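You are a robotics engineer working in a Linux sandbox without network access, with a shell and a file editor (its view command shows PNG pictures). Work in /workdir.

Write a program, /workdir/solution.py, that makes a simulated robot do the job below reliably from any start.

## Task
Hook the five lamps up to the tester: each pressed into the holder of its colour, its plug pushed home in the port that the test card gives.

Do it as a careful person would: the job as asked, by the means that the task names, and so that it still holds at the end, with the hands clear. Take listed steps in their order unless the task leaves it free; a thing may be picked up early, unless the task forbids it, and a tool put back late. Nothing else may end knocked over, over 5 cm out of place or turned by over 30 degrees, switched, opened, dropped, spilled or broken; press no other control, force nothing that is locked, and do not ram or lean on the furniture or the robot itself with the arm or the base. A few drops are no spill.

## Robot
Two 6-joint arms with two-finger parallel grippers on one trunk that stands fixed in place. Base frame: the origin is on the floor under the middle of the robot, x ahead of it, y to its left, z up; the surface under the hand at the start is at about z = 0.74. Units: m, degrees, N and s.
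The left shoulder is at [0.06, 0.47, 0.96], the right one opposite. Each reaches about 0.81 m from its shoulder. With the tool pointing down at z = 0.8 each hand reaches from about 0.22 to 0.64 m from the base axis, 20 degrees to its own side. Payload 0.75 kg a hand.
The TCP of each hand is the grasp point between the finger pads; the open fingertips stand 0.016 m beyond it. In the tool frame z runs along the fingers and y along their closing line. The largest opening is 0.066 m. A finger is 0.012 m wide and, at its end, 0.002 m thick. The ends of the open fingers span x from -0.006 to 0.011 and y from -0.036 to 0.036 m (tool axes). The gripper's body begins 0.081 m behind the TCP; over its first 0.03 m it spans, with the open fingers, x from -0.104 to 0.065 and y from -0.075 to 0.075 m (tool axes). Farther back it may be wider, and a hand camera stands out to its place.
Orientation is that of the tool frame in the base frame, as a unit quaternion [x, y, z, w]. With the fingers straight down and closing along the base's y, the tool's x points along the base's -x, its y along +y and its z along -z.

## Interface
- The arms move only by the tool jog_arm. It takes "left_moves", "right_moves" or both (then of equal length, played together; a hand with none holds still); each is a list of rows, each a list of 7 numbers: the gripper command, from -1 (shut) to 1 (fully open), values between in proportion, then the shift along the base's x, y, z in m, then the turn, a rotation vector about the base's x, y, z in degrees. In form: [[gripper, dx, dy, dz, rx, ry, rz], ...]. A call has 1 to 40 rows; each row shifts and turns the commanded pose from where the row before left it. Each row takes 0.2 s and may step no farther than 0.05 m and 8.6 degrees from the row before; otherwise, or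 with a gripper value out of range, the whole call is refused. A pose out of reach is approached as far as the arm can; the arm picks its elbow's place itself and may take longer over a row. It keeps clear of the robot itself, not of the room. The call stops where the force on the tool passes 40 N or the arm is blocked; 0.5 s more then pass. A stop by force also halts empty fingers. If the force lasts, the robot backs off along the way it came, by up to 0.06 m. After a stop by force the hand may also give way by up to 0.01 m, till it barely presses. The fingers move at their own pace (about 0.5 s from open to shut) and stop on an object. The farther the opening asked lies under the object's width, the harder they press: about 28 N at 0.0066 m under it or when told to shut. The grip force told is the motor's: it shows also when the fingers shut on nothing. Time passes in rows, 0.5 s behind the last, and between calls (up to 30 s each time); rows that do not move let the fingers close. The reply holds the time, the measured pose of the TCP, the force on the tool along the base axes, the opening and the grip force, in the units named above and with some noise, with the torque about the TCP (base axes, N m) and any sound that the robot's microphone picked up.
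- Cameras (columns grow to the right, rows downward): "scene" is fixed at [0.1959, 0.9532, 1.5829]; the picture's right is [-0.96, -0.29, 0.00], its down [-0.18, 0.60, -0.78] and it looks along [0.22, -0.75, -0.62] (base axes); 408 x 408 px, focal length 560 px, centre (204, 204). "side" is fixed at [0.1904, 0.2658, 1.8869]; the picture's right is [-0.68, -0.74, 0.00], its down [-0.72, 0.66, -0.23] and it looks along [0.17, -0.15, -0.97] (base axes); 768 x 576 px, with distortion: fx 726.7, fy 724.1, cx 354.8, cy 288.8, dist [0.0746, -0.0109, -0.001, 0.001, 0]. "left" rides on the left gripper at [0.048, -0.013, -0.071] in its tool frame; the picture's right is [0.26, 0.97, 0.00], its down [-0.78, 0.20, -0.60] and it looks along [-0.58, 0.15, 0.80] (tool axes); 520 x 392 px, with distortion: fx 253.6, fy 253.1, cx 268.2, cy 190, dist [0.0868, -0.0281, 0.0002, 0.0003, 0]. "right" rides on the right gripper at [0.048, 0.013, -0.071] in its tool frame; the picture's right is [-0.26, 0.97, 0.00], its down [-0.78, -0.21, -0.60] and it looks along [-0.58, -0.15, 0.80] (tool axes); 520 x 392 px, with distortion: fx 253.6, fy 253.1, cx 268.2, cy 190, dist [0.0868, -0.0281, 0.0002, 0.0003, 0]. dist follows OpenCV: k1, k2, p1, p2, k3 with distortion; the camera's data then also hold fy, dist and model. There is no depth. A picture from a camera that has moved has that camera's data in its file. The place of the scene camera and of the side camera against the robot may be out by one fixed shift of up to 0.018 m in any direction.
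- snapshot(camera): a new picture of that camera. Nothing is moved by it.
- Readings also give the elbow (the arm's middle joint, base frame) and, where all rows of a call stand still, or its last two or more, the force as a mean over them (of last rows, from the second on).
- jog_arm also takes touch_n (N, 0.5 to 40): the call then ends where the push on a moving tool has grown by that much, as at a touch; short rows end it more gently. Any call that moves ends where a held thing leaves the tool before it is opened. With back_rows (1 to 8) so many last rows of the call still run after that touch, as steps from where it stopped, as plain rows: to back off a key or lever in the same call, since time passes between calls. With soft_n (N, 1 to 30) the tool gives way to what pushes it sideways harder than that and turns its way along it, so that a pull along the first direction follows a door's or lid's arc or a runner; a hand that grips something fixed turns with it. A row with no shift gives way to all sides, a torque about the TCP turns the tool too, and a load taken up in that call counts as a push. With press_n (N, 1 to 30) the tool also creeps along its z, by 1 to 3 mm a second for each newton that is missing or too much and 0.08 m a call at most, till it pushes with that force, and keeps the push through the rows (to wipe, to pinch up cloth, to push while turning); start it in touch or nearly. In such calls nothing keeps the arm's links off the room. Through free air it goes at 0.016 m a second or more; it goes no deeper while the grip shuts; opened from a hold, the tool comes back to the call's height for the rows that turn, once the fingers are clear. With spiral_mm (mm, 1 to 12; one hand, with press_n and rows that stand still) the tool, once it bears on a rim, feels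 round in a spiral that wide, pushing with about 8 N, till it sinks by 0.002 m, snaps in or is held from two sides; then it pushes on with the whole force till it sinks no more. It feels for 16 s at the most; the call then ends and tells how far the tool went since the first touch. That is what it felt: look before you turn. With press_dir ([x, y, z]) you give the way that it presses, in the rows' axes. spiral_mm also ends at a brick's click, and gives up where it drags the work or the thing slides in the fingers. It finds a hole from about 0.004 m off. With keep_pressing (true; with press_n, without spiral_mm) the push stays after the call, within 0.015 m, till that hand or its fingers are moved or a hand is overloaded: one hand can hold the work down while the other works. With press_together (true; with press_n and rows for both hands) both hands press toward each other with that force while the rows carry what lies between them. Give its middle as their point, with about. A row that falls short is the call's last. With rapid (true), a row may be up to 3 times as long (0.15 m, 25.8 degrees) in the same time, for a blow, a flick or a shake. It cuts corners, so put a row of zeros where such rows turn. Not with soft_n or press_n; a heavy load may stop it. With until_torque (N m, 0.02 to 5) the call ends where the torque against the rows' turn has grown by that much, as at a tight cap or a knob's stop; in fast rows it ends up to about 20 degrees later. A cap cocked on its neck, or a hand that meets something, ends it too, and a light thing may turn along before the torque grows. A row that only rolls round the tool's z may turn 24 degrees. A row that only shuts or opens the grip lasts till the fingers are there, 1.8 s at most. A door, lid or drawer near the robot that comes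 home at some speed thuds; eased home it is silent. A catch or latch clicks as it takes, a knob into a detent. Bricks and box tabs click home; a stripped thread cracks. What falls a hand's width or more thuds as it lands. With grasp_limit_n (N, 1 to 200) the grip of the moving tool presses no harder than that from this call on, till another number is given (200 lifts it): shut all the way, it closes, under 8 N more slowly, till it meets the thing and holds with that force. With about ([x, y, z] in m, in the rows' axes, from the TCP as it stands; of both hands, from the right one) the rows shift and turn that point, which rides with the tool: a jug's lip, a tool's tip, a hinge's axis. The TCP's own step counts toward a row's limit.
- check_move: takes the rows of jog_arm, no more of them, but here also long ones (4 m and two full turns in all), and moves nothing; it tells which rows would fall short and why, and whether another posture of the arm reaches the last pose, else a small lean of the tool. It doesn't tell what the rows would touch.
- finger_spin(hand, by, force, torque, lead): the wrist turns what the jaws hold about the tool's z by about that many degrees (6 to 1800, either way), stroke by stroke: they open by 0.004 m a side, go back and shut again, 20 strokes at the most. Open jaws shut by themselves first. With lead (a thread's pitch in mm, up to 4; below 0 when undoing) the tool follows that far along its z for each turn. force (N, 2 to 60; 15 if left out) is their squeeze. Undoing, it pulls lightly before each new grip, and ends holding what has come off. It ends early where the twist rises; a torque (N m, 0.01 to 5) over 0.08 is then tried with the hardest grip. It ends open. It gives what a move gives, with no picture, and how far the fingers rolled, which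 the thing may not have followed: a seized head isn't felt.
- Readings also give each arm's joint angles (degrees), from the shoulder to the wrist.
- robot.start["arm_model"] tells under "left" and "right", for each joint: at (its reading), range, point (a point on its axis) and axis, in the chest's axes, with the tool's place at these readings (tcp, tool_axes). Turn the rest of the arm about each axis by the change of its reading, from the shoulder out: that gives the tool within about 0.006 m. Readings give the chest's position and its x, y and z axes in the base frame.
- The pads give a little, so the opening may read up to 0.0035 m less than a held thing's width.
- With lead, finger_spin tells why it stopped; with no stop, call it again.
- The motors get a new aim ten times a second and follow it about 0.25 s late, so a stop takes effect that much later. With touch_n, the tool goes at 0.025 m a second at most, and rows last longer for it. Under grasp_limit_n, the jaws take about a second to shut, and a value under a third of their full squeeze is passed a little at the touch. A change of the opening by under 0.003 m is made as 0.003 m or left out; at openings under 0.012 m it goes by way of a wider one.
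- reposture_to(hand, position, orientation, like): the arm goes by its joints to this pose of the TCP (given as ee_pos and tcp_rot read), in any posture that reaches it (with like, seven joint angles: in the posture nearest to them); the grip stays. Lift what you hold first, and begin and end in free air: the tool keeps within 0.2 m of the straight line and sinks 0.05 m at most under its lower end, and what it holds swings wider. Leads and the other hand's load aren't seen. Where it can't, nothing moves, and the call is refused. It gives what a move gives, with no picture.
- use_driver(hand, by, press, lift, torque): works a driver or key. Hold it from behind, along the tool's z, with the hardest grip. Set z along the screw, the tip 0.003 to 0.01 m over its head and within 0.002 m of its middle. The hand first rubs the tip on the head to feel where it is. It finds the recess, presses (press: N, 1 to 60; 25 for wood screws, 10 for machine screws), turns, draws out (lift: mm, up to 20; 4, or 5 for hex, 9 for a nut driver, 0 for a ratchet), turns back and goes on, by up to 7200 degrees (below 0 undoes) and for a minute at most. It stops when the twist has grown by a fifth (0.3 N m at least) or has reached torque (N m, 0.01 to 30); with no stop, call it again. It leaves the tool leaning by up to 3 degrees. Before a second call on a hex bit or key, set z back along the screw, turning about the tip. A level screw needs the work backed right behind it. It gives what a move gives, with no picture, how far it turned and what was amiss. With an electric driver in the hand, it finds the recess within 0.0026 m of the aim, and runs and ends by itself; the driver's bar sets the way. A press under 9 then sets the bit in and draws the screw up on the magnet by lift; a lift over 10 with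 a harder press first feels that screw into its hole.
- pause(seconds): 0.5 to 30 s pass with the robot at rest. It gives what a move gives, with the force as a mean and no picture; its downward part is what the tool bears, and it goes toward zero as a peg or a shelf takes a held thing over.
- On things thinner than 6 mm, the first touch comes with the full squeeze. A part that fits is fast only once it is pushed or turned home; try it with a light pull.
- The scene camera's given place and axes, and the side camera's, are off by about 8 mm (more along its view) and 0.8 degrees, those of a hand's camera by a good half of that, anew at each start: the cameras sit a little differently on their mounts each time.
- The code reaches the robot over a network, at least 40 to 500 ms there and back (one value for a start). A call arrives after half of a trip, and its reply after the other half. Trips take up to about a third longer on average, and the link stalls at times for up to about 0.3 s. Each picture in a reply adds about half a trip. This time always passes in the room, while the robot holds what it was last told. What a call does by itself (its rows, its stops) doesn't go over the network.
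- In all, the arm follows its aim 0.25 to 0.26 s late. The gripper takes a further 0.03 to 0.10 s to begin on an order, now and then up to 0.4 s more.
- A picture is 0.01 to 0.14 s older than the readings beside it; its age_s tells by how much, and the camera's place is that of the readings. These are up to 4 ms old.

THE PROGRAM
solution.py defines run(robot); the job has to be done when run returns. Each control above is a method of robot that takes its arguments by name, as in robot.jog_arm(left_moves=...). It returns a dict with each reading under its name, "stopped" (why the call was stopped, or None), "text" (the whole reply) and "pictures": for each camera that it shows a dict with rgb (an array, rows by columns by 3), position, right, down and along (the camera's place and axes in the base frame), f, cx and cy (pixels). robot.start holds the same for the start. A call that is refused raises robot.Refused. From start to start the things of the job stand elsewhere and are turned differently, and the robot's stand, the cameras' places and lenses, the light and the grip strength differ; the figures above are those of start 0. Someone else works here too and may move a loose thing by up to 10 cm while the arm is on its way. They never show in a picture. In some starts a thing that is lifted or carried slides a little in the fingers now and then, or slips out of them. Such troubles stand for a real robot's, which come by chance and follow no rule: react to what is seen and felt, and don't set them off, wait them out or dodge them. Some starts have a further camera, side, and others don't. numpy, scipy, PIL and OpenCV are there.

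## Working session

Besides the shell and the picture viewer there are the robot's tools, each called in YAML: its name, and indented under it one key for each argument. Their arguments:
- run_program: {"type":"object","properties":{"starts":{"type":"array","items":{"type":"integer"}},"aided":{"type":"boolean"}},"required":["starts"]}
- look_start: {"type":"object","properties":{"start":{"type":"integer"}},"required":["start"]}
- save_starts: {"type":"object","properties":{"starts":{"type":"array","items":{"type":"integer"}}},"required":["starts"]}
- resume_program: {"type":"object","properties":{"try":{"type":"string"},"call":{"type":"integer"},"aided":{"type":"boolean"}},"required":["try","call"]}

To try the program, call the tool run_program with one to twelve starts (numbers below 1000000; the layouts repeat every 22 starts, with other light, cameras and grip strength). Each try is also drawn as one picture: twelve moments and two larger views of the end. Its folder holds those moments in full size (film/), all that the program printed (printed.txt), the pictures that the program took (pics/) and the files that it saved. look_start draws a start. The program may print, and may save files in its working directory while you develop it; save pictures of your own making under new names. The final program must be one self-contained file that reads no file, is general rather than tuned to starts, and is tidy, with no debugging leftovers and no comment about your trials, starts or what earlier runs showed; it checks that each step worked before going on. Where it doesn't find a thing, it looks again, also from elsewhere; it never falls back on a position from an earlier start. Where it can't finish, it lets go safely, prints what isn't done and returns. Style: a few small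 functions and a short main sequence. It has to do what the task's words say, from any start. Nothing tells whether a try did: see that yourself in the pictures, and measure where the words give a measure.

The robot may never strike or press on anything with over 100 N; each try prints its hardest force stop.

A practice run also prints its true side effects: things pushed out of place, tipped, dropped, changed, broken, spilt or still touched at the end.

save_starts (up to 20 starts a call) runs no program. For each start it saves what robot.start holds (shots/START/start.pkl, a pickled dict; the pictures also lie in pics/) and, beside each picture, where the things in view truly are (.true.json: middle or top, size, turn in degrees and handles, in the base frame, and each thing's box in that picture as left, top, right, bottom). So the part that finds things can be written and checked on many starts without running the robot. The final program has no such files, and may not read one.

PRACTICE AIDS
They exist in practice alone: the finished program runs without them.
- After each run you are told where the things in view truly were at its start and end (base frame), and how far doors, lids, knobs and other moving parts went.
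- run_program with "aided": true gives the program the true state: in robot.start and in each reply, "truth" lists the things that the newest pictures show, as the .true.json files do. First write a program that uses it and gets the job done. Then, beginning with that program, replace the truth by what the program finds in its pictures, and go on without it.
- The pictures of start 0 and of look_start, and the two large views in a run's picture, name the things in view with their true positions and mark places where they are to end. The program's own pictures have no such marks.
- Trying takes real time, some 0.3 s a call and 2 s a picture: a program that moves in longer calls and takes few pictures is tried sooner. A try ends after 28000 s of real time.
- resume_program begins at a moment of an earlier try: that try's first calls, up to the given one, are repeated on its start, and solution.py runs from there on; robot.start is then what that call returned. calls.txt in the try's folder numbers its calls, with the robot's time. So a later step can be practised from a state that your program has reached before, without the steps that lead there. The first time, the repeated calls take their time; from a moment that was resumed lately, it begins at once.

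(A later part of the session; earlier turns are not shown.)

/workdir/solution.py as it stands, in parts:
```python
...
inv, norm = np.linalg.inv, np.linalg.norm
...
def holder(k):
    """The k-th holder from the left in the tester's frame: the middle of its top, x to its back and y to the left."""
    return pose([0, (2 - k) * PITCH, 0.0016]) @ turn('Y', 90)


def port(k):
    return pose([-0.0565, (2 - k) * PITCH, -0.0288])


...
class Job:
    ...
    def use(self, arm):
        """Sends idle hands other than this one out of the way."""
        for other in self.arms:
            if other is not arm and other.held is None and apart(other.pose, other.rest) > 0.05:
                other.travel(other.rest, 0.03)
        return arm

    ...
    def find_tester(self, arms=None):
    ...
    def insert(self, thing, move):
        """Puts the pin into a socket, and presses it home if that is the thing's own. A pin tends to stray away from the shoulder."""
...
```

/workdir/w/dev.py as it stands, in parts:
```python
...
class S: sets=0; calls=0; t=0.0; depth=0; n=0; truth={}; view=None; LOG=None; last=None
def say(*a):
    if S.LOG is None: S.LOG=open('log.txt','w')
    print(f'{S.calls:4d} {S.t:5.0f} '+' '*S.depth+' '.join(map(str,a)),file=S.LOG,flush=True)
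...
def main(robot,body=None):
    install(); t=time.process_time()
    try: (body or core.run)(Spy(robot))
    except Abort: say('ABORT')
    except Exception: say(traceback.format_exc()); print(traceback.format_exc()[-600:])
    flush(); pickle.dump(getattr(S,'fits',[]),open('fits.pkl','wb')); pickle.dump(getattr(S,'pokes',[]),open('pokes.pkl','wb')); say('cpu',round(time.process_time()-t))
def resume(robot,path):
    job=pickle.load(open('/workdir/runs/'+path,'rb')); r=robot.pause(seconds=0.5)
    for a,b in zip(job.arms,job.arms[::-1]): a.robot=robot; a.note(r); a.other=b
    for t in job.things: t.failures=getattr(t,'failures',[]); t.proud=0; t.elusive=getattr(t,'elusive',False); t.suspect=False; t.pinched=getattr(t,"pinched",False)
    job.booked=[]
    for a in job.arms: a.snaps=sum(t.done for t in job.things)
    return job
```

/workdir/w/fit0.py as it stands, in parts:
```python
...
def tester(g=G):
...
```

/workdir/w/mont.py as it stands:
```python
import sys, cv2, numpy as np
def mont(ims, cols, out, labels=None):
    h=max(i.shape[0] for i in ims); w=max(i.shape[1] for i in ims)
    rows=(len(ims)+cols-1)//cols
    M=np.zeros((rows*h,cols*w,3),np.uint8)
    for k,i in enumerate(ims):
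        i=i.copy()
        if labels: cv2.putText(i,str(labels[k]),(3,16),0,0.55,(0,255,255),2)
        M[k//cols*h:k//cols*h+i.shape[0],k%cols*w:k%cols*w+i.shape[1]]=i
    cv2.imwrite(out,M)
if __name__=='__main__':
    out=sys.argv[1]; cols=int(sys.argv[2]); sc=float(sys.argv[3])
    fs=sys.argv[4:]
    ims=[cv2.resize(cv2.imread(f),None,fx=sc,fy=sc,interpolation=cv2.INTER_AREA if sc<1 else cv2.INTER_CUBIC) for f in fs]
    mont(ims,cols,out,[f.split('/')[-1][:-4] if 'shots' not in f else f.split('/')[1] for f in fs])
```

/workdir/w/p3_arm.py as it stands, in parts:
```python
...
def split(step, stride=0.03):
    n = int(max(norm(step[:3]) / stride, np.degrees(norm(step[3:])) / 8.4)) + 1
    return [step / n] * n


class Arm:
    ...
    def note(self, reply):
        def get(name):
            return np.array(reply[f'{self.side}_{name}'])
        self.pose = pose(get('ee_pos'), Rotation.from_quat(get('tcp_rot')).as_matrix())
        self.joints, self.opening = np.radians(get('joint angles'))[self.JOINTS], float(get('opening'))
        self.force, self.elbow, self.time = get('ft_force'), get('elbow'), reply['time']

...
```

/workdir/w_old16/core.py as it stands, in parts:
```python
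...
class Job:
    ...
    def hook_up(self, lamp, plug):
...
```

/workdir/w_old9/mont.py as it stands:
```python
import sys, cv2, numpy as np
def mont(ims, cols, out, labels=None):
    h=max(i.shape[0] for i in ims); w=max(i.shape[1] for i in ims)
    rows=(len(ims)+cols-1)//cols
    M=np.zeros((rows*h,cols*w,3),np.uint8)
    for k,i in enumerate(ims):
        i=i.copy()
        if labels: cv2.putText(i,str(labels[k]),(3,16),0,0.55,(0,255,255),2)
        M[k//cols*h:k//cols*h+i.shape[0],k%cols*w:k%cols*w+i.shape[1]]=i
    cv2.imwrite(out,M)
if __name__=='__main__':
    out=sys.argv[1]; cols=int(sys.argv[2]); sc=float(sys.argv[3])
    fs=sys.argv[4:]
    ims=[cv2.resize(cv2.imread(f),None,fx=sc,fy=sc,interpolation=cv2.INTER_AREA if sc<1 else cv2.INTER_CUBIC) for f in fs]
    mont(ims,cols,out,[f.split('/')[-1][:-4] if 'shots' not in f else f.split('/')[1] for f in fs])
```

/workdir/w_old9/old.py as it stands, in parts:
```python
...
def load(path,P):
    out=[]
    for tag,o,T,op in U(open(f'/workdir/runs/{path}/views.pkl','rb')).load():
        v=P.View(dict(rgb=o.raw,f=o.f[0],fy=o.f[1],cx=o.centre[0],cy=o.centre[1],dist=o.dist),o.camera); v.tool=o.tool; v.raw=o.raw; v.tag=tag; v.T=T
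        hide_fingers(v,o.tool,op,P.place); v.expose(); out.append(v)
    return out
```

```bash
cd /workdir/w; cat > pinchtest.py <<'E'
import sys; sys.path.insert(0,'/workdir/w')
import dev, os, glob, pickle
from core import *
CARD=dict(orange=2,red=0,white=4,blue=1,green=3)
def body(robot):
    s=int(os.getcwd().split('start')[-1])
    if s==243:
        job=dev.resume(robot,'052_start243/state_263.pkl')
    else:
        class F: start=pickle.load(open(f'/workdir/shots/{s}/start.pkl','rb')); Refused=robot.Refused
        job=Job(F); r=robot.pause(seconds=0.5)
        for a in job.arms: a.robot=robot; a.note(r)
        robot.snapshot(camera='scene'); T=dev.S.truth
        dev.say({k:v['centre'] for k,v in T.items() if 'centre' in v})
        job.find_tester()
        for k,c in enumerate(job.colours):
            job.lamps[c].home,job.plugs[c].home=holder(k),port(CARD[c])
        x,y,_=job.tester[:3,3]
        job.racks=np.array([[x,y-0.27],[x,y+0.27],[x,y-0.15],[x,y+0.15]]); job.front=max(x-0.22,0.245)
        for c in job.colours:
            t=T.get(c+' plate lamp')
            if c!='white' and t and norm(np.array(t['centre'])[:2]-(job.tester@job.lamps[c].home)[:2,3])<0.04:
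                for t in job.lamps[c],job.plugs[c]:
                    t.seat=t.home; t.pose=job.tester@t.home; t.snapped=t.done=True
        for a in job.arms: a.snaps=sum(t.done for t in job.things)
        dev.say([t.name for t in job.things if t.done])
    t=job.lamps['white']; t.handled=True; t.seat=t.home; t.pose=job.tester@t.home
    job.hook_up(t,job.plugs['white']); dev.say('RESULT',t.done,job.plugs['white'].done)
    job.use(None)
def run(robot): dev.MAXCALLS=190; dev.main(robot,body)
E
ls ../shots/503; grep -n "snaps" p3_arm.py; grep -v "fit " ../runs/052_start243/log.txt | awk '$1>=300 && $1<=325' | cut -c1-220; cp pinchtest.py ../solution.py
```

```text
pics
start.pkl
28:        self.snapped, self.snaps = False, 0
45:            arm.snaps += 1 if arm.snapped else -1
173:        picture = self.listen(self.robot.snapshot(camera=self.side))['pictures'][self.side]
 304   652    poke in (-2.0 1.1 -2.1) (7.6 0.6 -3.9) q54,57 slip 1,-3
 315   679    push FAIL 25.4N 7.6 7.7 7.9 9.3 9.5 10.3 10.8 13.8 15.3 16.8 17.9 (17.9 0.2 -8.7) F [12 15 19 20 22 31 27 31 31 33]
 316   679    #61 look left [478. -76. 825.] [ 59.  56.  59. -50.  31.  66.]
 316   679    see_held -> [-8.0 -0.4 5.1 0.0 -6.9 0.6]
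 318   682  plan -> right cost 0.69 angle 115 skew 0 rolls -30,-20 goal (0,0,2 h0 e-90)
 321   693   #62 look right [441. -95. 906.] [ 53.  28.  84. -29.  53.  67.]
 321   693   see_seated -> white lamp [-4.1 -0.4 -0.8 0.0 0.7 0.0]  true [0.496, -0.068, 0.81] tilt 2 rel [ 0.  0. 42.]
 321   693  approach -> right cost 0.77 angle 115 skew 0 rolls -30,-20 goal (0,0,2 h0 e-90)
 322   696   land -> off [2.9 -3.1 -0.0 -0.3 -0.1 -0.2] z855 w6.0 k1.2 (-50.9 1N) (-0.0 2N)
 323   696   #63 look right [476. -74. 855.] [ 48.  40.  72. -18.  53.  56.]
 324   698   land -> off [1.3 0.5 -0.8 0.0 0.0 -0.2] z827 w1.8 k1.0 (-28.3 2N) (-0.8 3N)
 325   700  pick -> opening 0.0197 off [-1.3 0.0 -0.5 -0.0 -0.0 -0.0]
```

resume_program:
  try: "064_start503"
  call: 358
  aided: true

```text
start 503: the program ran to its end; ended at 1337 s after 147 calls; force stops 3, the hardest at 40 N; side effects: none; picture: runs/066_start503/film.png
truly, at the start (base frame, m): orange lamp lead middle [0.378, 0.119, 0.747]; orange plate lamp middle [0.514, 0.155, 0.774], turned -97.0 degrees; orange lamp plug middle [0.322, -0.025, 0.746], turned -98.0 degrees; red lamp lead middle [0.383, -0.247, 0.747]; red plate lamp middle [0.536, -0.272, 0.774], turned -90.0 degrees; red lamp plug middle [0.311, -0.126, 0.746], turned -97.0 degrees; white lamp lead middle [0.361, 0.275, 0.747]; white plate lamp middle [0.526, 0.264, 0.774], turned -97.0 degrees; white lamp plug middle [0.238, 0.206, 0.746], turned 56.0 degrees; blue lamp lead middle [0.37, -0.319, 0.747]; blue plate lamp middle [0.536, -0.327, 0.774], turned -90.0 degrees; blue lamp plug middle [0.256, -0.236, 0.746], turned 123.0 degrees; green lamp lead middle [0.365, 0.202, 0.747]; green plate lamp middle [0.52, 0.209, 0.774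], turned -97.0 degrees; green lamp plug middle [0.28, 0.091, 0.746], turned -89.0 degrees; lamp tester middle [0.504, -0.041, 0.768], turned -102.0 degrees
truly, at the end (base frame, m): orange lamp lead middle [0.389, 0.048, 0.766]; orange plate lamp middle [0.502, 0.042, 0.807], turned -115.0 degrees; orange lamp plug middle [0.418, -0.041, 0.766], turned -92.0 degrees; red lamp lead middle [0.401, 0.026, 0.771]; red plate lamp middle [0.494, -0.005, 0.807], turned -59.0 degrees; red lamp plug middle [0.433, 0.053, 0.766], turned 89.0 degrees; white lamp lead middle [0.394, -0.065, 0.791]; white plate lamp middle [0.487, -0.052, 0.807], turned -108.0 degrees; white lamp plug middle [0.404, -0.136, 0.766], turned -150.0 degrees; blue lamp lead middle [0.378, -0.061, 0.766]; blue plate lamp middle [0.479, -0.1, 0.807], turned -78.0 degrees; blue lamp plug middle [0.426, 0.006, 0.766], turned -102.0 degrees; green lamp lead middle [0.386, -0.061, 0.769]; green plate lamp middle [0.472, -0.147, 0.807], turned -117.0 degrees; green lamp plug middle [0.411, -0.089, 0.766], turned -96.0 degrees; brown kit mailer right inner wall middle [0.365, 0.508, 0.741], turned to 0.0 degrees (shut 90.0, open 0.0)
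truly, parts that move: brown kit mailer right inner wall turns from 90 (shut) to 0 (open) degrees: 0 at the start, 0 to 0 on the way, 0 at the end
```

```bash
cd /workdir; d=$(ls -d runs/065*); echo $d; grep -v "fit " $d/log.txt | grep -v "look\|land ->" | cut -c1-230 | head -90
```

```text
ls: cannot access 'runs/065*': No such file or directory
grep: /log.txt: No such file or directory
```

```bash
cd /workdir; d=runs/066_start503; grep -v "fit " $d/log.txt | grep -v "look\|land ->" | cut -c1-230 | head -90
```

```text
   2   928 {'orange lamp lead': [0.41, 0.063, 0.766], 'orange plate lamp': [0.524, 0.053, 0.807], 'orange lamp plug': [0.437, -0.026, 0.766], 'red lamp lead': [0.419, 0.038, 0.771], 'red plate lamp': [0.514, 0.006, 0.807], 'red la
   2   928 find_tester 
  10   960 find_tester -> (501,-30,786 h-12 e-2)['orange', 'red', 'white', 'blue', 'green']
  10   960 ['orange lamp', 'red lamp', 'blue lamp', 'green lamp', 'orange plug', 'red plug', 'blue plug', 'green plug']
  10   960 mount =========== white lamp
  10   960  find white lamp
  13   975   see_seated -> white lamp [-1.9 0.0 1.3 -0.0 -0.3 1.9]  true [0.505, -0.041, 0.81] tilt 2 rel [ 1.  0. 42.]
  13   975  find -> (507,-43,800 h37 e-89) true [0.505, -0.041, 0.81] tilt 2 rel [ 1.  0. 42.]
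  13   975  plan -> right cost 1.40 angle 130 skew 0 rolls -10,-10 goal (0,0,2 h0 e-90)
  15   979   see_seated -> white lamp [-2.6 0.1 0.7 -0.0 -0.7 1.7]  true [0.505, -0.041, 0.81] tilt 2 rel [ 1.  0. 42.]
  15   979  approach -> right cost 1.39 angle 130 skew 0 rolls -10,-10 goal (0,0,2 h0 e-90)
  20   990  pick -> opening 0.0195 off [0.9 0.0 1.5 -0.0 -0.0 0.0]
  32  1022   push FAIL 23.0N 10.4 11.6 11.8 11.2 11.6 11.7 12.1 12.2 12.4 13.4 13.6 13.6 (13.6 0.7 -0.2) F [ 5  8 12 15 17 21 24 28 32 34 33]
  38  1042   laid (292,107,746 h145 e0)
  40  1045     see_held -> [-1.1 0.4 0.4 -0.0 0.8 0.2]
  43  1049     see_held -> [-1.1 0.3 0.6 -0.0 0.8 0.4]
  46  1055     see_held -> [-1.2 0.3 0.6 -0.0 0.2 -0.0]
  51  1066    poke in (-1.6 -0.6 -1.9) (10.6 -0.0 -0.3) q48,68 slip -1,0
  55  1074       > heard: snap
  56  1077    push SNAP 13.7N 10.6 12.2 12.4 12.5 13.6 (13.6 0.2 -0.5) F [14 19 17 18]
  58  1080     > stopped in row 5 (right hand): the force on the tool passed its limit at 40 N (the readings are from after the stop); the commanded pose is now the measured one
  58  1080  PRINT the right arm was stopped; trying again
  58  1080  recover 
  59  1082      > stopped in row 5 (right hand): the force on the tool passed its limit at 40 N (the readings are from after the stop); the commanded pose is now the measured one
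  59  1082 mount (done) white lamp
  59  1082 mount =========== white plug
  59  1082  find white plug
  60  1084      > heard: pop | stopped in row 4 (right hand): the force on the tool passed its limit at 40 N (the readings are from after the stop); the commanded pose is now the measured one
  60  1084   !! SETBACK the right arm was stopped
  60  1084  PRINT the right arm was stopped; trying again
  60  1084  recover 
  61  1085      > heard: snap
  61  1085  find white plug
  64  1096  find -> (320,94,740 h-167 e5) true [0.332, 0.086, 0.747] tilt 88
  64  1096  plan -> right cost 3.77 angle 210 skew 26 rolls -180,-180 goal (-130,-210,-49 h-50 e0)
  67  1113  approach -> right cost 1.97 angle 210 skew 26 rolls -180,-180 goal (-130,-210,-49 h-50 e0)
  74  1135   !! SETBACK the white plug was not gripped 0.0655 0.0046
  74  1135  PRINT the white plug was not gripped; trying again
  74  1135  recover 
  76  1139  find white plug
  79  1149  find -> (326,81,733 h-151 e3) true [0.333, 0.077, 0.748] tilt 86
  79  1149  plan -> right cost 4.39 angle 210 skew 13 rolls -180,-180 goal (-130,-210,-49 h-50 e0)
  84  1179  approach -> right cost 1.48 angle -15 skew 0 rolls 0,0 goal (-130,-210,-49 h-50 e0)
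  89  1195  pick -> opening 0.0109 off [0.6 0.0 -0.6 0.0 0.0 0.0]
  90  1197   set_down 
  96  1217   set_down -> (309,-220,746 h-58 e2)
  98  1221  plan -> right cost 0.45 angle 25 skew 0 rolls 0,0 goal (-56,-96,-29 h0 e0)
 100  1226  approach -> right cost 0.41 angle 25 skew 0 rolls 0,0 goal (-56,-96,-29 h0 e0)
 104  1239  pick -> opening 0.0109 off [-0.6 0.0 -0.6 0.0 0.0 0.0]
 107  1245     see_held -> [2.2 -0.4 2.0 -0.0 -0.6 -0.4]
 109  1248     see_held -> [1.6 -0.5 2.2 0.0 -0.0 -0.9]
 112  1254     see_held -> [2.0 -0.6 2.0 0.0 -0.2 -0.8]
 118  1267    poke MISS (-1.7 1.0 0.7) (2.5 1.9 -1.2) q34,102 slip 2,-0
 121  1272     see_held -> [2.7 -0.7 1.6 0.0 -0.6 -0.5]
 123  1275     see_held -> [1.5 -0.5 2.1 0.0 0.1 -0.6]
 126  1281     see_held -> [2.0 -0.6 2.0 0.0 -0.3 -0.5]
 129  1288    poke in (-1.3 -0.6 -0.3) (5.0 -0.8 -0.5) q34,102 slip 2,-0
 129  1288    hold_down left y -96
 134  1301     brace -7.0 F [-2.8  3.4 21.1] at [-38.  25.  19.] [42. 49. 71. 51. 40. 11.]
 135  1303     brace -13.0 F [ 4.  -1.1 29. ] at [-38.  25.  19.] [42. 49. 72. 51. 40. 11.]
 141  1316       > heard: snap
 143  1322    brace 0.0 F [ 3.4 -2.5 -5.2] at [-43.  37.  19.] [42. 48. 72. 48. 42. 15.]
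 144  1327    push SNAP 18.2N 5.0 6.2 7.1 7.9 8.5 9.9 12.3 (12.3 -0.5 -0.9) F [16 21 23 21 25 24]
 146  1331 RESULT True True
 147  1337 cpu 67
```

```bash
cd /workdir; d=runs/066_start503; grep "look" $d/log.txt | sed -n 6,16p | cut -c1-150; cd w; cat t49.py | head -20; python3 t49.py 0.6 3 066_start503:9 066_start503:10 066_start503:11 066_start503:12 066_start503:13 066_start503:14; sed -n 1,175p p3_arm.py
```

```text
  18   986   #6 look right [478. -43. 852.] [ 56.  43.  74. -47.  48.  86.]
  40  1045     #7 look right [413. -40. 889.] [ 63.  35.  81. -47.  55.  89.]
  43  1049     #8 look right [499. -46. 848.] [ 55.  46.  68. -46.  51.  81.]
  46  1055     #9 look right [499. -41. 841.] [ 55.  48.  67. -46.  50.  82.]
  64  1096   #10 look left [219. 113. 926.] [ 71.  10. 105. -12.  64.  76.]
  67  1113   #11 look right [309.  66. 838.] [ 69.  41.  75. -18.  42.  42.]
  70  1125   #12 look right [344.  84. 774.] [ 65.  54.  63. -12.  41.  33.]
  79  1149   #13 look left [262.  96. 926.] [ 66.  15.  97. -11.  65.  71.]
  82  1167   #14 look right [315.  57. 830.] [ 68.  40.  78. -19.  38.  39.]
  84  1179   #15 look right [316.  64. 831.] [  68.   45.   66.  -14.   52. -147.]
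  87  1191   #16 look right [323.  70. 794.] [  68.   53.   59.  -15.   56. -134.]
import sys,cv2; sys.path.insert(0,'/workdir/w')
from mont import mont
L=[a.split(':') for a in sys.argv[3:]]; sc=float(sys.argv[1])/2
mont([cv2.resize(cv2.imread(f'/workdir/runs/{r}/looks/{int(n):03d}.jpg'),None,fx=sc,fy=sc,interpolation=cv2.INTER_AREA) for r,n in L],int(sys.argv[2]),'/workdir/w/m2.png',[r[-7:]+':'+n for r,n in L])


# ---------------------------------------------------------------- the arms

class Setback(Exception):
    """A step that did not go as planned."""


def split(step, stride=0.03):
    n = int(max(norm(step[:3]) / stride, np.degrees(norm(step[3:])) / 8.4)) + 1
    return [step / n] * n


class Arm:
    JOINTS = [0, 1, 3, 4, 5, 6]
    LOW, HIGH = np.array([[-170, -95, 20, -150, 12, -165], [170, 62, 168, 150, 120, 165]])
    PLAY = np.radians([0.9, 2.2, 1.1])                  # how far friction lets a big joint's aim go to and fro without moving it
    GIVE = np.radians([0.5, 0.32, 0.38, 3, 0.65, 3])    # how far each joint gives for one N m

    def __init__(self, robot, side):
        self.robot, self.side = robot, side
        model, chest = robot.start['arm_model'][side], np.array(robot.start['chest position'])
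        self.zero = np.radians(model['at'])[self.JOINTS]
        self.points, self.axes = np.array(model['point'])[self.JOINTS] + chest, unit(np.array(model['axis'])[self.JOINTS])
        self.tool = pose(model['tcp'] + chest, Rotation.from_matrix(np.transpose(model['tool_axes'])).as_matrix())
        self.shoulder = self.points[1]
        self.grip, self.held, self.push, self.other = 1.0, None, 0 * X, None
        self.snapped, self.snaps = False, 0
        self.note(robot.start)
        self.mount = inv(self.pose) @ camera_of(robot.start['pictures'][side])
        self.true_mount = None
        self.rest = pose([0.3, 1.1 * self.shoulder[1], 1.0]) @ leaning(0, 0)

    def note(self, reply):
        def get(name):
            return np.array(reply[f'{self.side}_{name}'])
        self.pose = pose(get('ee_pos'), Rotation.from_quat(get('tcp_rot')).as_matrix())
        self.joints, self.opening = np.radians(get('joint angles'))[self.JOINTS], float(get('opening'))
        self.force, self.elbow, self.time = get('ft_force'), get('elbow'), reply['time']

    def listen(self, reply):
        """Notes whether the last click was a snap, and counts the things that have snapped in less those that have popped out again."""
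        for click, arm in itertools.product(re.findall('snap|pop', str(reply.get('heard'))), (self, self.other)):
            arm.snapped = click == 'snap'
            arm.snaps += 1 if arm.snapped else -1
        return reply

    def forward(self, q):
        """The tool's pose at these joint angles, and how it moves with each of them."""
        M, axes, points = np.eye(4), [], []
        for axis, point, R in zip(self.axes, self.points, Rotation.from_rotvec(self.axes * (q - self.zero)[:, None]).as_matrix()):
            axes.append(M[:3, :3] @ axis)
            points.append(place(M, point))
            M = M @ pose(point - R @ point, R)
        M = M @ self.tool
        return M, np.r_[np.cross(axes, M[:3, 3] - np.array(points)).T, np.transpose(axes)]

    def jacobian(self):
        return self.forward(self.joints)[1]

    def solve(self, tools):
        """The joint angles for each of some tool poses, with the elbow up and the wrist bent down."""
        elbow, wrist = self.points[2], self.points[4]
        a, b = norm(elbow - self.shoulder), norm(wrist - elbow)

        def angles(d):
            r = np.clip(norm(d, axis=1), abs(a - b) + 0.001, a + b - 1e-9)
            return np.c_[np.arctan2(d[:, 1], d[:, 0]) * np.sign(self.axes[0, 2]),
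                         -np.arcsin(unit(d)[:, 2]) - np.arccos((a * a + r * r - b * b) / (2 * a * r)), -np.arccos((a * a + b * b - r * r) / (2 * a * b))]
        turns = angles((tools @ inv(self.tool) @ np.r_[wrist, 1])[:, :3] - self.shoulder) - angles(wrist[None] - self.shoulder)
        R = Rotation.from_rotvec(turns[:, :1] * self.axes[0]) * Rotation.from_rotvec(turns[:, 1:] @ self.axes[1:3])
        straight, J = self.forward(np.r_[self.zero[:3], 0, 0, 0])
        F = np.c_[J[3:, 3:5], np.cross(J[3:, 3], J[3:, 4])]
        return np.c_[self.zero[:3] + turns, Rotation.from_matrix(F.T @ R.inv().as_matrix() @ tools[:, :3, :3] @ straight[:3, :3].T @ F).as_euler('XYX')]

    def strain(self, tools):
        """A cost for each tool pose that grows towards the joints' limits and the singular postures; 1 at the edge of what works."""
        q = np.degrees(self.solve(tools))
        beyond = np.minimum(np.maximum(self.LOW - q, q - self.HIGH), 40)
        return (np.exp(beyond / 10) + (np.maximum(beyond, 0) / 4) ** 2).sum(1)

    def stiffness(self, way):
        """How much the force reading grows as the aim shifts this way while the joints stick (N/m)."""
        J = self.jacobian()
        return norm(np.linalg.solve(J.T, np.linalg.solve(J, np.r_[way, 0, 0, 0]) / self.GIVE)[:3])

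    def jog(self, steps):
        """Moves the aim by these steps: shifts, or shifts and turns."""
        rows = [[self.grip, *map(float, np.r_[step[:3], np.degrees(step[3:]), np.zeros(6 - len(step))])] for step in steps]
        for first in range(0, len(rows), 40):
            try:
                reply = self.listen(self.robot.jog_arm(**{self.side + '_moves': rows[first:first + 40]}))
            except self.robot.Refused as refusal:
                raise Setback(f'a move of the {self.side} arm was refused') from refusal
            self.note(reply)
            self.other.note(reply)
            if reply['stopped']:
                self.push = self.other.push = 0 * X
                raise Setback(f'the {self.side} arm was stopped')

    def go(self, target, within=0.01):
        for _ in range(3):
            step = gap(self.pose, target)
            if norm(step[:3]) > within or np.degrees(norm(step[3:])) > 4:
                self.jog(split(step))

    def run_up(self, way, straight):
        """Shifts that take up the play of each big joint in the sense in which it turns along the way, and then go straight along it."""
        turns = inv(self.jacobian())[:3, :3]
        rate = turns @ way
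        sweep = np.linalg.solve(turns, np.sign(rate) * np.maximum(self.PLAY - straight * abs(rate), 0.004 * abs(rate)))
        return [share * sweep for share in (0.5, 0.3, 0.2)] + split(straight * way, 0.005)

    def step(self, step, run_up):
        """Makes a step by way of a run-up. After the same run-up the joints' friction leaves the tool the same way off its aim."""
        self.jog(split(step - np.r_[sum(run_up), np.zeros(len(step) - 3)]) + [0 * X] + run_up)

    def land(self, target, run_up, within):
        """Goes to a pose with some precision, or to just above what is in the way. Small turns are left out, because the arm makes them in jumps."""
        for _ in range(4):
            step = gap(self.pose, target)
            turned = np.degrees(norm(step[3:])) > 1.5
            if turned or norm(step[:3]) > within:
                self.step(step if turned else step[:3], run_up)
            if self.force[2] > 10:
                self.step((self.force[2] - 5) / self.stiffness(Z) * Z, run_up)
                break
        return apart(self.pose, target)

    def swing_to(self, target):
        """The largest turn of a joint between its present angle and that for the target (degrees)."""
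        return np.degrees(abs(self.solve(target[None])[0] - self.joints)).max()

    def unwind(self):
        """Bends a wrist that has flipped over back through its straight position, above the things."""
        self.jog(split(max(CLEAR - self.pose[2, 3], 0) * Z))
        path = [self.forward(np.r_[self.joints[:4], bend, self.joints[5]])[0] for bend in np.arange(self.joints[4], 0.6, 0.14)]
        self.jog(list(map(gap, path, path[1:])))

    def travel(self, target, within=0.015):
        """Goes to a pose above the things, turning as even joint motion would, which keeps the wrist from flipping."""
        if self.joints[4] < 0:
            self.unwind()
        up, over = (pose(max(CLEAR - M[2, 3], 0) * Z) @ M for M in (self.pose, target))
        start, end = self.solve(np.array([up, over]))
        way, swing = over[:3, 3] - up[:3, 3], np.degrees(abs(end - start))
        shares = np.linspace(0, 1, int(max(norm(way) / 0.03, swing.sum() / 14, swing.max() / 8)) + 2)[1:-1]
        path = [self.pose, up, *(pose(up[:3, 3] + t * way, self.forward(start + t * (end - start))[0][:3, :3]) for t in shares), over, target]
        self.jog([row for step in map(gap, path, path[1:]) if step.any() for row in split(step)])
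        self.go(target, within)

    def bear(self, push, shift=0 * X, then=()):
        """Pushes straight with this force, by aiming as far beyond the tool as the joints give under it."""
        tool, J = self.forward(self.joints)
        old, new = (gap(tool, self.forward(self.joints + self.GIVE * (force @ J[:3]))[0]) for force in (self.push, push))
        self.push = push
        self.jog([*split(new - old + np.r_[shift, 0, 0, 0], 0.006), *then])

    def boxes(self):
        """The room that the hand and the forearm take up, as boxes."""
        wrist = place(self.pose, -0.2 * Z)
        forearm = pointing((wrist + self.elbow) / 2, unit(wrist - self.elbow)), [norm(wrist - self.elbow) / 2, 0.045, 0.045]
        return [(self.pose @ pose([0, 0, -0.03]), [0.02, 0.035, 0.045]), (self.pose @ pose([-0.02, 0, -0.11]), [0.09, 0.078, 0.035]),
                (self.pose @ back(0.18), [0.045, 0.045, 0.07]), forearm]

    def set_opening(self, opening):
        grip = float(np.clip(opening / 0.033 - 1, -1, 1))
        if grip != self.grip:
            self.grip = grip
            self.jog([np.zeros(6)])

    def look(self):
        picture = self.listen(self.robot.snapshot(camera=self.side))['pictures'][self.side]
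        self.pose = camera_of(picture) @ inv(self.mount)
        if self.true_mount is None:
```

View /workdir/w/m2.png

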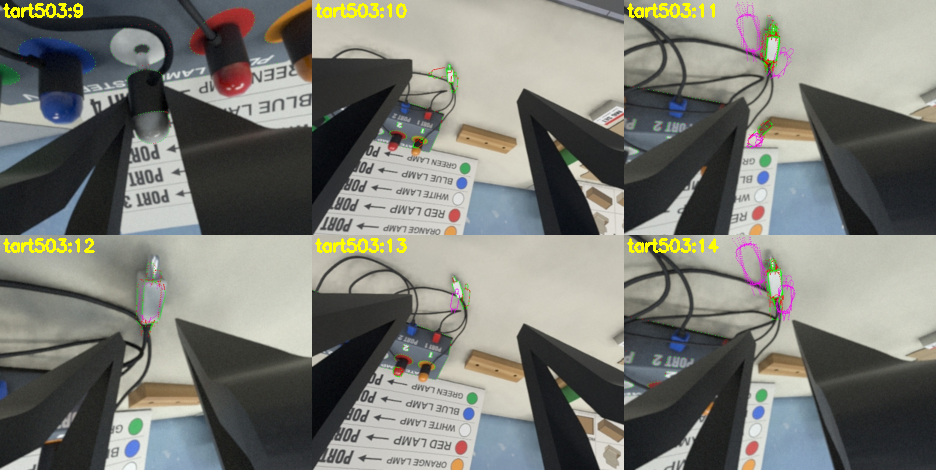

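```bash
cd /workdir; ls runs/066_start503/film runs/066_start503/pics | head -50; cat runs/064_start507/printed.txt; grep -n -i "stop" runs/064_start507/calls.txt | head -20; cat w/t79.py; tail -3 runs/064_start507/calls.txt; ls runs/064_start507/film
```

```text
runs/066_start503/film:
00_0s.png
01_49s.png
02_107s.png
03_159s.png
04_230s.png
05_336s.png
06_424s.png
07_582s.png
08_803s.png
09_979s.png
10_1149s.png
11_1337s.png

runs/066_start503/pics:
409_scene.json
409_scene.png
412_right.json
412_right.png
414_right.json
414_right.png
417_left.json
417_left.png
420_right.json
420_right.png
423_right.json
423_right.png
426_right.json
426_right.png
449_right.json
449_right.png
452_right.json
452_right.png
455_right.json
455_right.png
474_left.json
474_left.png
477_right.json
477_right.png
480_right.json
480_right.png
490_left.json
490_left.png
493_right.json
493_right.png
495_right.json
495_right.png
498_right.json
498_right.png
504_right.json
the left arm was stopped; trying again
the left arm was stopped; trying again
the left arm was stopped; trying again
All five lamps are hooked up.
from off import *
run=sys.argv[1]; N=rawnames(run); a,b,s=map(int,sys.argv[2:5]); ims=[];lab=[]; z=float(sys.argv[5])
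for i in range(a,min(b,len(N)),s):
    ims.append(cv2.resize(cv2.imread(f'/workdir/runs/{run}/pics/{N[i]}.png'),None,fx=z,fy=z,interpolation=cv2.INTER_AREA)); lab.append(f'{i} {N[i][:5]}')
mont(ims,int(3/z),'m2.png',lab)
435 951.2 s jog_arm
436 951.2 s snapshot
437 956.1 s jog_arm
00_0s.png
01_27s.png
02_81s.png
03_123s.png
04_159s.png
05_223s.png
06_288s.png
07_407s.png
08_512s.png
09_635s.png
10_888s.png
11_956s.png
```

```bash
cd /workdir/w; ls ../runs/064_start507/pics/*.png | wc -l; python3 t79.py 064_start507 10 100 1 0.3
```

```text
87
```

View /workdir/w/m2.png

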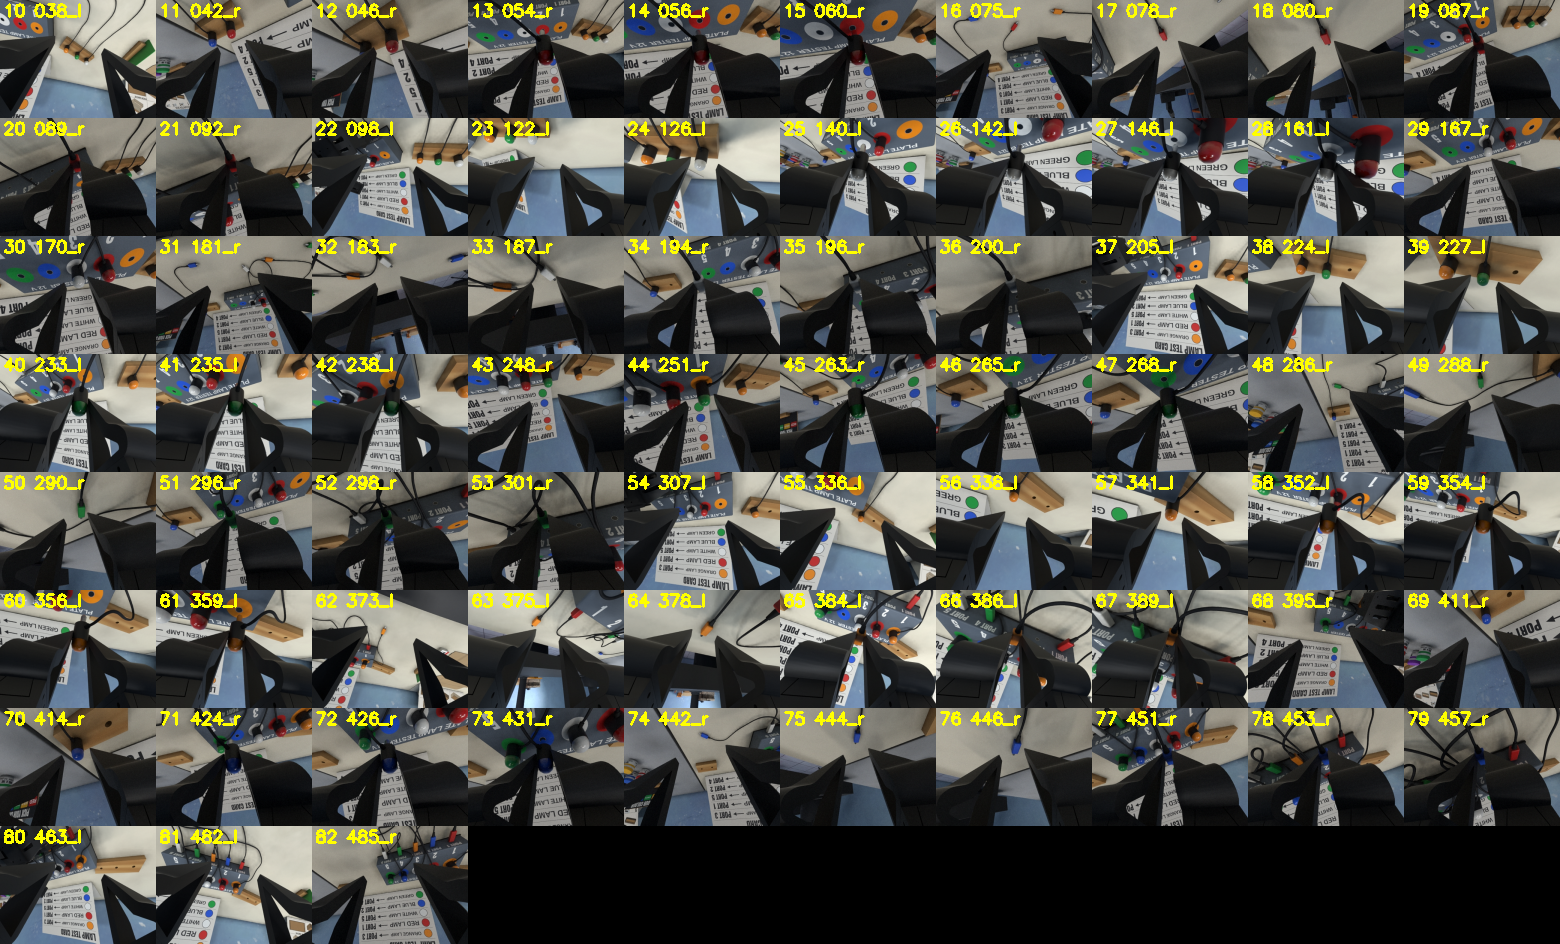

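```bash
cd /workdir/w; python3 - <<'E'
import json,numpy as np
L=[l.split() for l in open('../runs/064_start507/calls.txt')]
snaps=[i for i,l in enumerate(L) if l[-1]=='snapshot']
print(len(snaps))
a,b=snaps[54-0],snaps[57]
print(' '.join(f'{l[0]}:{l[1]}{l[-1][0]}' for l in L[a-8:b+2]))
for n in ('307_left','336_left','338_left','341_left'):
    j=json.load(open(f'../runs/064_start507/pics/{n}.json')); print(n,j.get('position'),j.get('along'))
E
python3 t79.py 064_start507 53 57 1 0.75
```

```text
83
259:582.6j 260:584.6j 261:584.6s 262:587.4j 263:589.4j 264:590.5j 265:591.5j 266:595.6j 267:595.7s 268:599.7j 269:601.6j 270:603.6j 271:605.2j 272:605.9j 273:606.7j 274:609.0j 275:611.4j 276:613.7j 277:616.1j 278:618.4j 279:620.8j 280:623.1j 281:625.1j 282:626.8j 283:627.7j 284:628.6j 285:630.0j 286:635.1j 287:636.4j 288:638.0j 289:639.3j 290:640.7j 291:642.0j 292:643.4j 293:646.6j 294:646.6s 295:655.3j 296:655.4s 297:660.0j 298:662.1j 299:662.1s 300:664.5j
307_left [0.3486, 0.0293, 0.9921] [0.7932, -0.2558, -0.5526]
336_left [0.3903, 0.1, 0.9619] [0.8045, 0.1519, -0.5742]
338_left [0.4199, 0.1138, 0.8956] [0.968, 0.1515, -0.1998]
341_left [0.4527, 0.1073, 0.8418] [0.9653, 0.1558, -0.2093]
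```

View /workdir/w/m2.png

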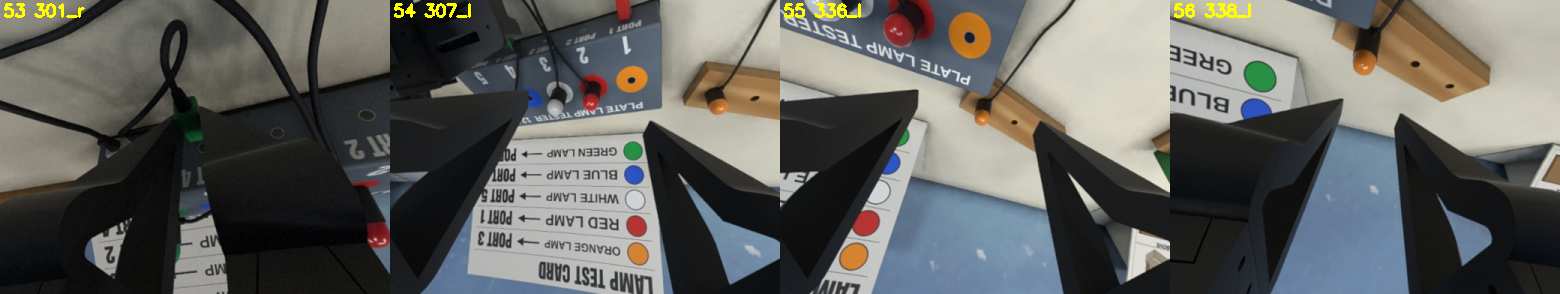

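```bash
cd /workdir/runs; ls -d 04[0-9]*/log.txt 05*/log.txt 06*/log.txt | wc -l; for f in 04[0-9]*/log.txt 05*/log.txt 06*/log.txt; do n=$(grep -c "stopped in row" $f); if [ $n -gt 0 ]; then echo "== $f $n"; grep -v "fit \|look\|see_held\|land ->" $f | grep -B1 "stopped in row" | cut -c1-125 | grep -v '^--' | head -5; fi; done | head -90
```

```text
86
== 043_start162/log.txt 1
 267   604     brace -25.0 F [ 4.9  5.9 28.2] at [ 26. -77.   3.] [ 18.  39. 104.  88.  44. -61.]
 273   616       > heard: snap | stopped in row 10 (left hand): the force on the tool passed its limit at 40 N (the readings 
== 043_start163/log.txt 1
  60   130   set_down 
  63   142       > stopped in row 28 (left hand): the force on the tool passed its limit at 66 N (the readings are from after
== 043_start164/log.txt 1
 243   615  approach -> right cost 1.24 angle 35 skew 0 rolls 0,-10 goal (-56,-96,-29 h0 e0)
 246   632      > stopped in row 11 (right hand): the force on the tool passed its limit at 48 N (the readings are from after
== 043_start168/log.txt 1
 371   808    hold_down right y 48
 379   827        > stopped in row 6 (right hand): the force on the tool passed its limit at 40 N (the readings are from afte
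== 043_start172/log.txt 8
 383   874   set_down 
 387   889       > stopped in row 2 (left hand): the force on the tool passed its limit at 48 N (the readings are from after 
 421  1017  approach -> left cost 1.32 angle 180 skew 0 rolls -90,-180 goal (-220,70,-44 h50 e0)
 426  1029      > stopped in row 8 (left hand): the force on the tool passed its limit at 40 N (the readings are from after t
 431  1045  approach -> left cost 2.31 angle 180 skew 0 rolls -90,-180 goal (-220,70,-44 h50 e0)
== 043_start175/log.txt 1
  58   165    poke in (-1.9 -1.2 -0.1) (9.0 0.0 -1.8) q53,56 slip -0,-6
  68   189       > stopped in row 10 (right hand): the force on the tool passed its limit at 40 N (the readings are from afte
== 045_start163/log.txt 1
  64   186  poke in (-1.7 -0.9 -1.6) (8.9 -0.5 -3.3) q62,30 slip 12,-14
  75   210     > stopped in row 4 (left hand): the force on the tool passed its limit at 40 N (the readings are from after th
== 049_start163/log.txt 4
  16   283   !! SETBACK the tester does not show from near by
  20   295      > stopped in row 1 (left hand): the force on the tool passed its limit at 49 N (the readings are from after t
  20   295   !! SETBACK the left arm was stopped
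  23   300      > stopped in row 1 (left hand): the force on the tool passed its limit at 40 N (the readings are from after t
  23   300   !! SETBACK the left arm was stopped
== 050_start163/log.txt 1
  28   280  poke in (-2.1 0.9 -0.7) (9.4 0.8 0.6) q55,53 slip 0,10
  39   303     > stopped in row 4 (left hand): the force on the tool passed its limit at 58 N (the readings are from after th
== 052_start242/log.txt 1
 352   753    poke in (-2.5 -1.0 -1.8) (10.8 -1.0 -0.9) q51,61 slip -1,-2
 362   774       > stopped in row 8 (right hand): the force on the tool passed its limit at 40 N (the readings are from after
== 052_start249/log.txt 1
 261   573    poke in (-0.2 -2.7 -1.6) (7.8 -1.9 -2.0) q59,55 slip -0,1
 268   587       > stopped in row 4 (right hand): the force on the tool passed its limit at 56 N (the readings are from after
== 052_start253/log.txt 1
 203   458       > heard: snap
 204   462       > stopped in row 16 (left hand): the force on the tool passed its limit at 42 N (the readings are from after
== 052_start261/log.txt 1
 111   284    poke in (-3.2 -0.7 -1.1) (11.1 -1.1 -1.4) q51,59 slip -0,-4
 120   306       > heard: snap | stopped in row 9 (right hand): the force on the tool passed its limit at 40 N (the readings 
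== 054_start10313/log.txt 1
 142   339     brace -7.0 F [-14.3 -10.5  26.9] at [  28. -121.   21.] [ 28.  49.  80.  80.  40. -17.]
 153   364       > stopped in row 4 (left hand): the arm was blocked; the commanded pose is now the measured one
== 054_start11414/log.txt 2
 178   370  pick -> opening 0.011 off [-0.0 0.0 1.2 -0.0 0.0 0.0]
 182   377        > stopped in row 1 (left hand): the force on the tool passed its limit at 40 N (the readings are from after
 377   781  pick -> opening 0.0196 off [0.4 0.0 0.6 -0.0 0.0 0.0]
 379   790      > heard: thud | stopped in row 9 (left hand): the held thing left the tool; the commanded pose is now the mea
== 054_start4606/log.txt 1
 270   600    poke in (-3.5 0.7 -1.2) (11.1 1.0 -1.0) q56,51 slip 0,1
 277   614       > stopped in row 6 (left hand): the force on the tool passed its limit at 40 N (the readings are from after 
== 054_start5707/log.txt 4
 627  1356    brace -25.0 F [ 14.9 -13.8  25.8] at [-48.  75.  -6.] [33. 56. 67. 69. 44. -9.]
 638  1380      > stopped in row 4 (right hand): the arm was blocked; the commanded pose is now the measured one
 751  1623    brace -23.387275122383837 F [ 5.4 -8.3 27.2] at [-42.  78.   1.] [32. 56. 68. 70. 43. -9.]
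 762  1646      > stopped in row 6 (right hand): the force on the tool passed its limit at 40 N (the readings are from after 
 789  1708    brace -24.51014360011793 F [ 10.  -10.8  26.9] at [-45.  77.  -3.] [33. 56. 67. 68. 42. -8.]
== 054_start7910/log.txt 5
 430  1076    brace -23.48037447673423 F [ 3.3 -1.  30.5] at [-37. 101.   6.] [45. 61. 55. 58. 23. 24.]
 440  1100      > stopped in row 5 (right hand): the force on the tool passed its limit at 40 N (the readings are from after 
 524  1316    brace -19.0 F [-1.9  1.6 28.5] at [-36.  99.   6.] [45. 61. 53. 56. 24. 26.]
 533  1336      > stopped in row 3 (right hand): the force on the tool passed its limit at 40 N (the readings are from after 
 555  1390    brace -22.33814879227717 F [ 9.5 -7.2 30.4] at [-35.  98.  11.] [45. 60. 55. 61. 23. 19.]
== 054_start8111/log.txt 3
 160   374     brace -25.0 F [19.4 15.2 21.3] at [ 26. -82. -12.] [ 29.  52.  74.  72.  43. -37.]
 167   390       > stopped in row 9 (left hand): the force on the tool passed its limit at 40 N (the readings are from after 
 242   556    poke in (-1.8 -1.8 -0.7) (8.9 -0.0 -4.1) q54,56 slip 1,-2
 251   578       > stopped in row 10 (right hand): the force on the tool passed its limit at 40 N (the readings are from afte
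 364   840     brace -25.0 F [ 8.9  8.4 22.3] at [  23. -128.   -9.] [ 25.  46.  87.  80.  40. -22.]
== 058_start11414/log.txt 2
  47   958      > left hand out of reach, approached as far as the arm can: row 13 (row 13: joint 2 at its end (1 is at the s
  48   960      > stopped in row 8 (left hand): the force on the tool passed its limit at 40 N (the readings are from after t
 165  1338  approach -> left cost 9.85 angle 150 skew 13 rolls -90,0 goal (0,0,2 h0 e-90)
 168  1356      > stopped in row 8 (left hand): the force on the tool passed its limit at 46 N (the readings are from after t
== 059_start301/log.txt 1
 109   382    poke in (-0.9 0.6 -1.4) (5.8 -0.2 -0.6) q48,73 slip 10,7
 125   408       > stopped in row 3 (left hand): the held thing left the tool; the commanded pose is now the measured one
== 062_start331/log.txt 3
 610  1530  approach -> right cost 0.83 angle 195 skew 0 rolls -180,-180 goal (-130,-210,-49 h-50 e0)
 614  1540      > stopped in row 8 (right hand): the force on the tool passed its limit at 40 N (the readings are from after 
 707  1803  approach -> right cost 0.86 angle 195 skew 0 rolls -180,-180 goal (-130,-210,-49 h-50 e0)
 711  1814      > stopped in row 9 (right hand): the force on the tool passed its limit at 40 N (the readings are from after 
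 788  2012  approach -> left cost 11.55 angle 180 skew 13 rolls -110,-180 goal (-130,210,-44 h50 e0)
== 062_start333/log.txt 4
 251   541    poke in (-1.2 0.0 -1.5) (11.4 -0.7 -2.8) q51,64 slip -1,-1
```

```bash
cd /workdir/runs; for f in 0[2-6][0-9]*/log.txt; do grep -v "fit \|look\|see_held\|land ->" $f | grep -A1 "brace 0.0\|brace -0.0\|push SNAP\|push FAIL\|^.\{10\} *mount" | grep "stopped in row" | cut -c1-110 | sed "s|^|$f |"; done | head -30; ls -d 0[2-6][0-9]*/log.txt | wc -l; grep -l "was stopped" 051*/printed.txt 064*/printed.txt
```

```text
027_start10/log.txt  744  1673     > stopped in row 3 (right hand): the held thing left the tool; the commanded pose is now the me
027_start10/log.txt 1020  2204     > stopped in row 3 (right hand): the arm was blocked; the commanded pose is now the measured on
027_start10/log.txt 1062  2282     > stopped in row 3 (right hand): the arm was blocked; the commanded pose is now the measured on
027_start10/log.txt 1464  3245     > stopped in row 2 (right hand): the arm was blocked; the commanded pose is now the measured on
027_start10/log.txt 1481  3278     > stopped in row 3 (right hand): the arm was blocked; the commanded pose is now the measured on
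027_start10/log.txt 1570  3450     > stopped in row 3 (right hand): the arm was blocked; the commanded pose is now the measured on
027_start10/log.txt 1591  3488     > stopped in row 2 (right hand): the held thing left the tool; the commanded pose is now the me
027_start3/log.txt  557  1357     > stopped in row 2 (right hand): the force on the tool passed its limit at 40 N (the readings a
027_start3/log.txt  637  1498     > stopped in row 2 (right hand): the force on the tool passed its limit at 40 N (the readings a
027_start3/log.txt  646  1512     > stopped in row 2 (right hand): the force on the tool passed its limit at 40 N (the readings a
027_start3/log.txt  655  1524     > stopped in row 2 (right hand): the force on the tool passed its limit at 40 N (the readings a
027_start3/log.txt  676  1558     > stopped in row 2 (right hand): the force on the tool passed its limit at 40 N (the readings a
027_start3/log.txt  765  1690     > stopped in row 2 (right hand): the force on the tool passed its limit at 40 N (the readings a
027_start3/log.txt  825  1788     > stopped in row 2 (right hand): the force on the tool passed its limit at 40 N (the readings a
027_start3/log.txt  837  1806     > stopped in row 2 (right hand): the force on the tool passed its limit at 40 N (the readings a
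027_start3/log.txt  849  1824     > stopped in row 2 (right hand): the force on the tool passed its limit at 40 N (the readings a
027_start3/log.txt  929  1958     > stopped in row 2 (right hand): the force on the tool passed its limit at 40 N (the readings a
027_start3/log.txt  940  1973     > stopped in row 2 (right hand): the force on the tool passed its limit at 40 N (the readings a
027_start3/log.txt  962  2008     > stopped in row 6 (right hand): the force on the tool passed its limit at 40 N (the readings a
027_start3/log.txt 1006  2090     > stopped in row 2 (right hand): the force on the tool passed its limit at 40 N (the readings a
027_start3/log.txt 1019  2109     > stopped in row 2 (right hand): the force on the tool passed its limit at 40 N (the readings a
027_start3/log.txt 1111  2266     > stopped in row 2 (right hand): the force on the tool passed its limit at 40 N (the readings a
027_start3/log.txt 1123  2284     > stopped in row 2 (right hand): the force on the tool passed its limit at 40 N (the readings a
027_start3/log.txt 1136  2308     > stopped in row 6 (right hand): the force on the tool passed its limit at 40 N (the readings a
027_start3/log.txt 1186  2388     > stopped in row 2 (right hand): the force on the tool passed its limit at 40 N (the readings a
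027_start3/log.txt 1201  2407     > stopped in row 2 (right hand): the force on the tool passed its limit at 40 N (the readings a
027_start3/log.txt 1215  2426     > stopped in row 2 (right hand): the force on the tool passed its limit at 40 N (the readings a
027_start3/log.txt 1237  2458     > stopped in row 2 (right hand): the force on the tool passed its limit at 40 N (the readings a
027_start3/log.txt 1334  2690     > stopped in row 2 (left hand): the force on the tool passed its limit at 45 N (the readings ar
027_start3/log.txt 1352  2720     > stopped in row 2 (left hand): the force on the tool passed its limit at 40 N (the readings ar
160
064_start503/printed.txt
064_start507/printed.txt
```

```bash
cd /workdir/runs; for f in 0[3-6][0-9]*/log.txt; do grep -v "fit \|look\|see_held\|land ->" $f | awk -v f=$f '/brace -?0.0|push SNAP|push FAIL/{c=$1; w=$0; next} /stopped in row/{ if ($1-c<=2 && c>0) print f, substr($0,1,110)} {c=0}'; done | head; sed -n 1,40p 066_start503/calls.txt | head -0; cd ../w; python3 t49.py 1.0 3 066_start503:6 066_start503:7 066_start503:8
```

```text
030_start3/log.txt   82   193     > stopped in row 4 (right hand): the force on the tool passed its limit at 40 N (the readings a
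066_start503/log.txt   58  1080     > stopped in row 5 (right hand): the force on the tool passed its limit at 40 N (the readings a
```

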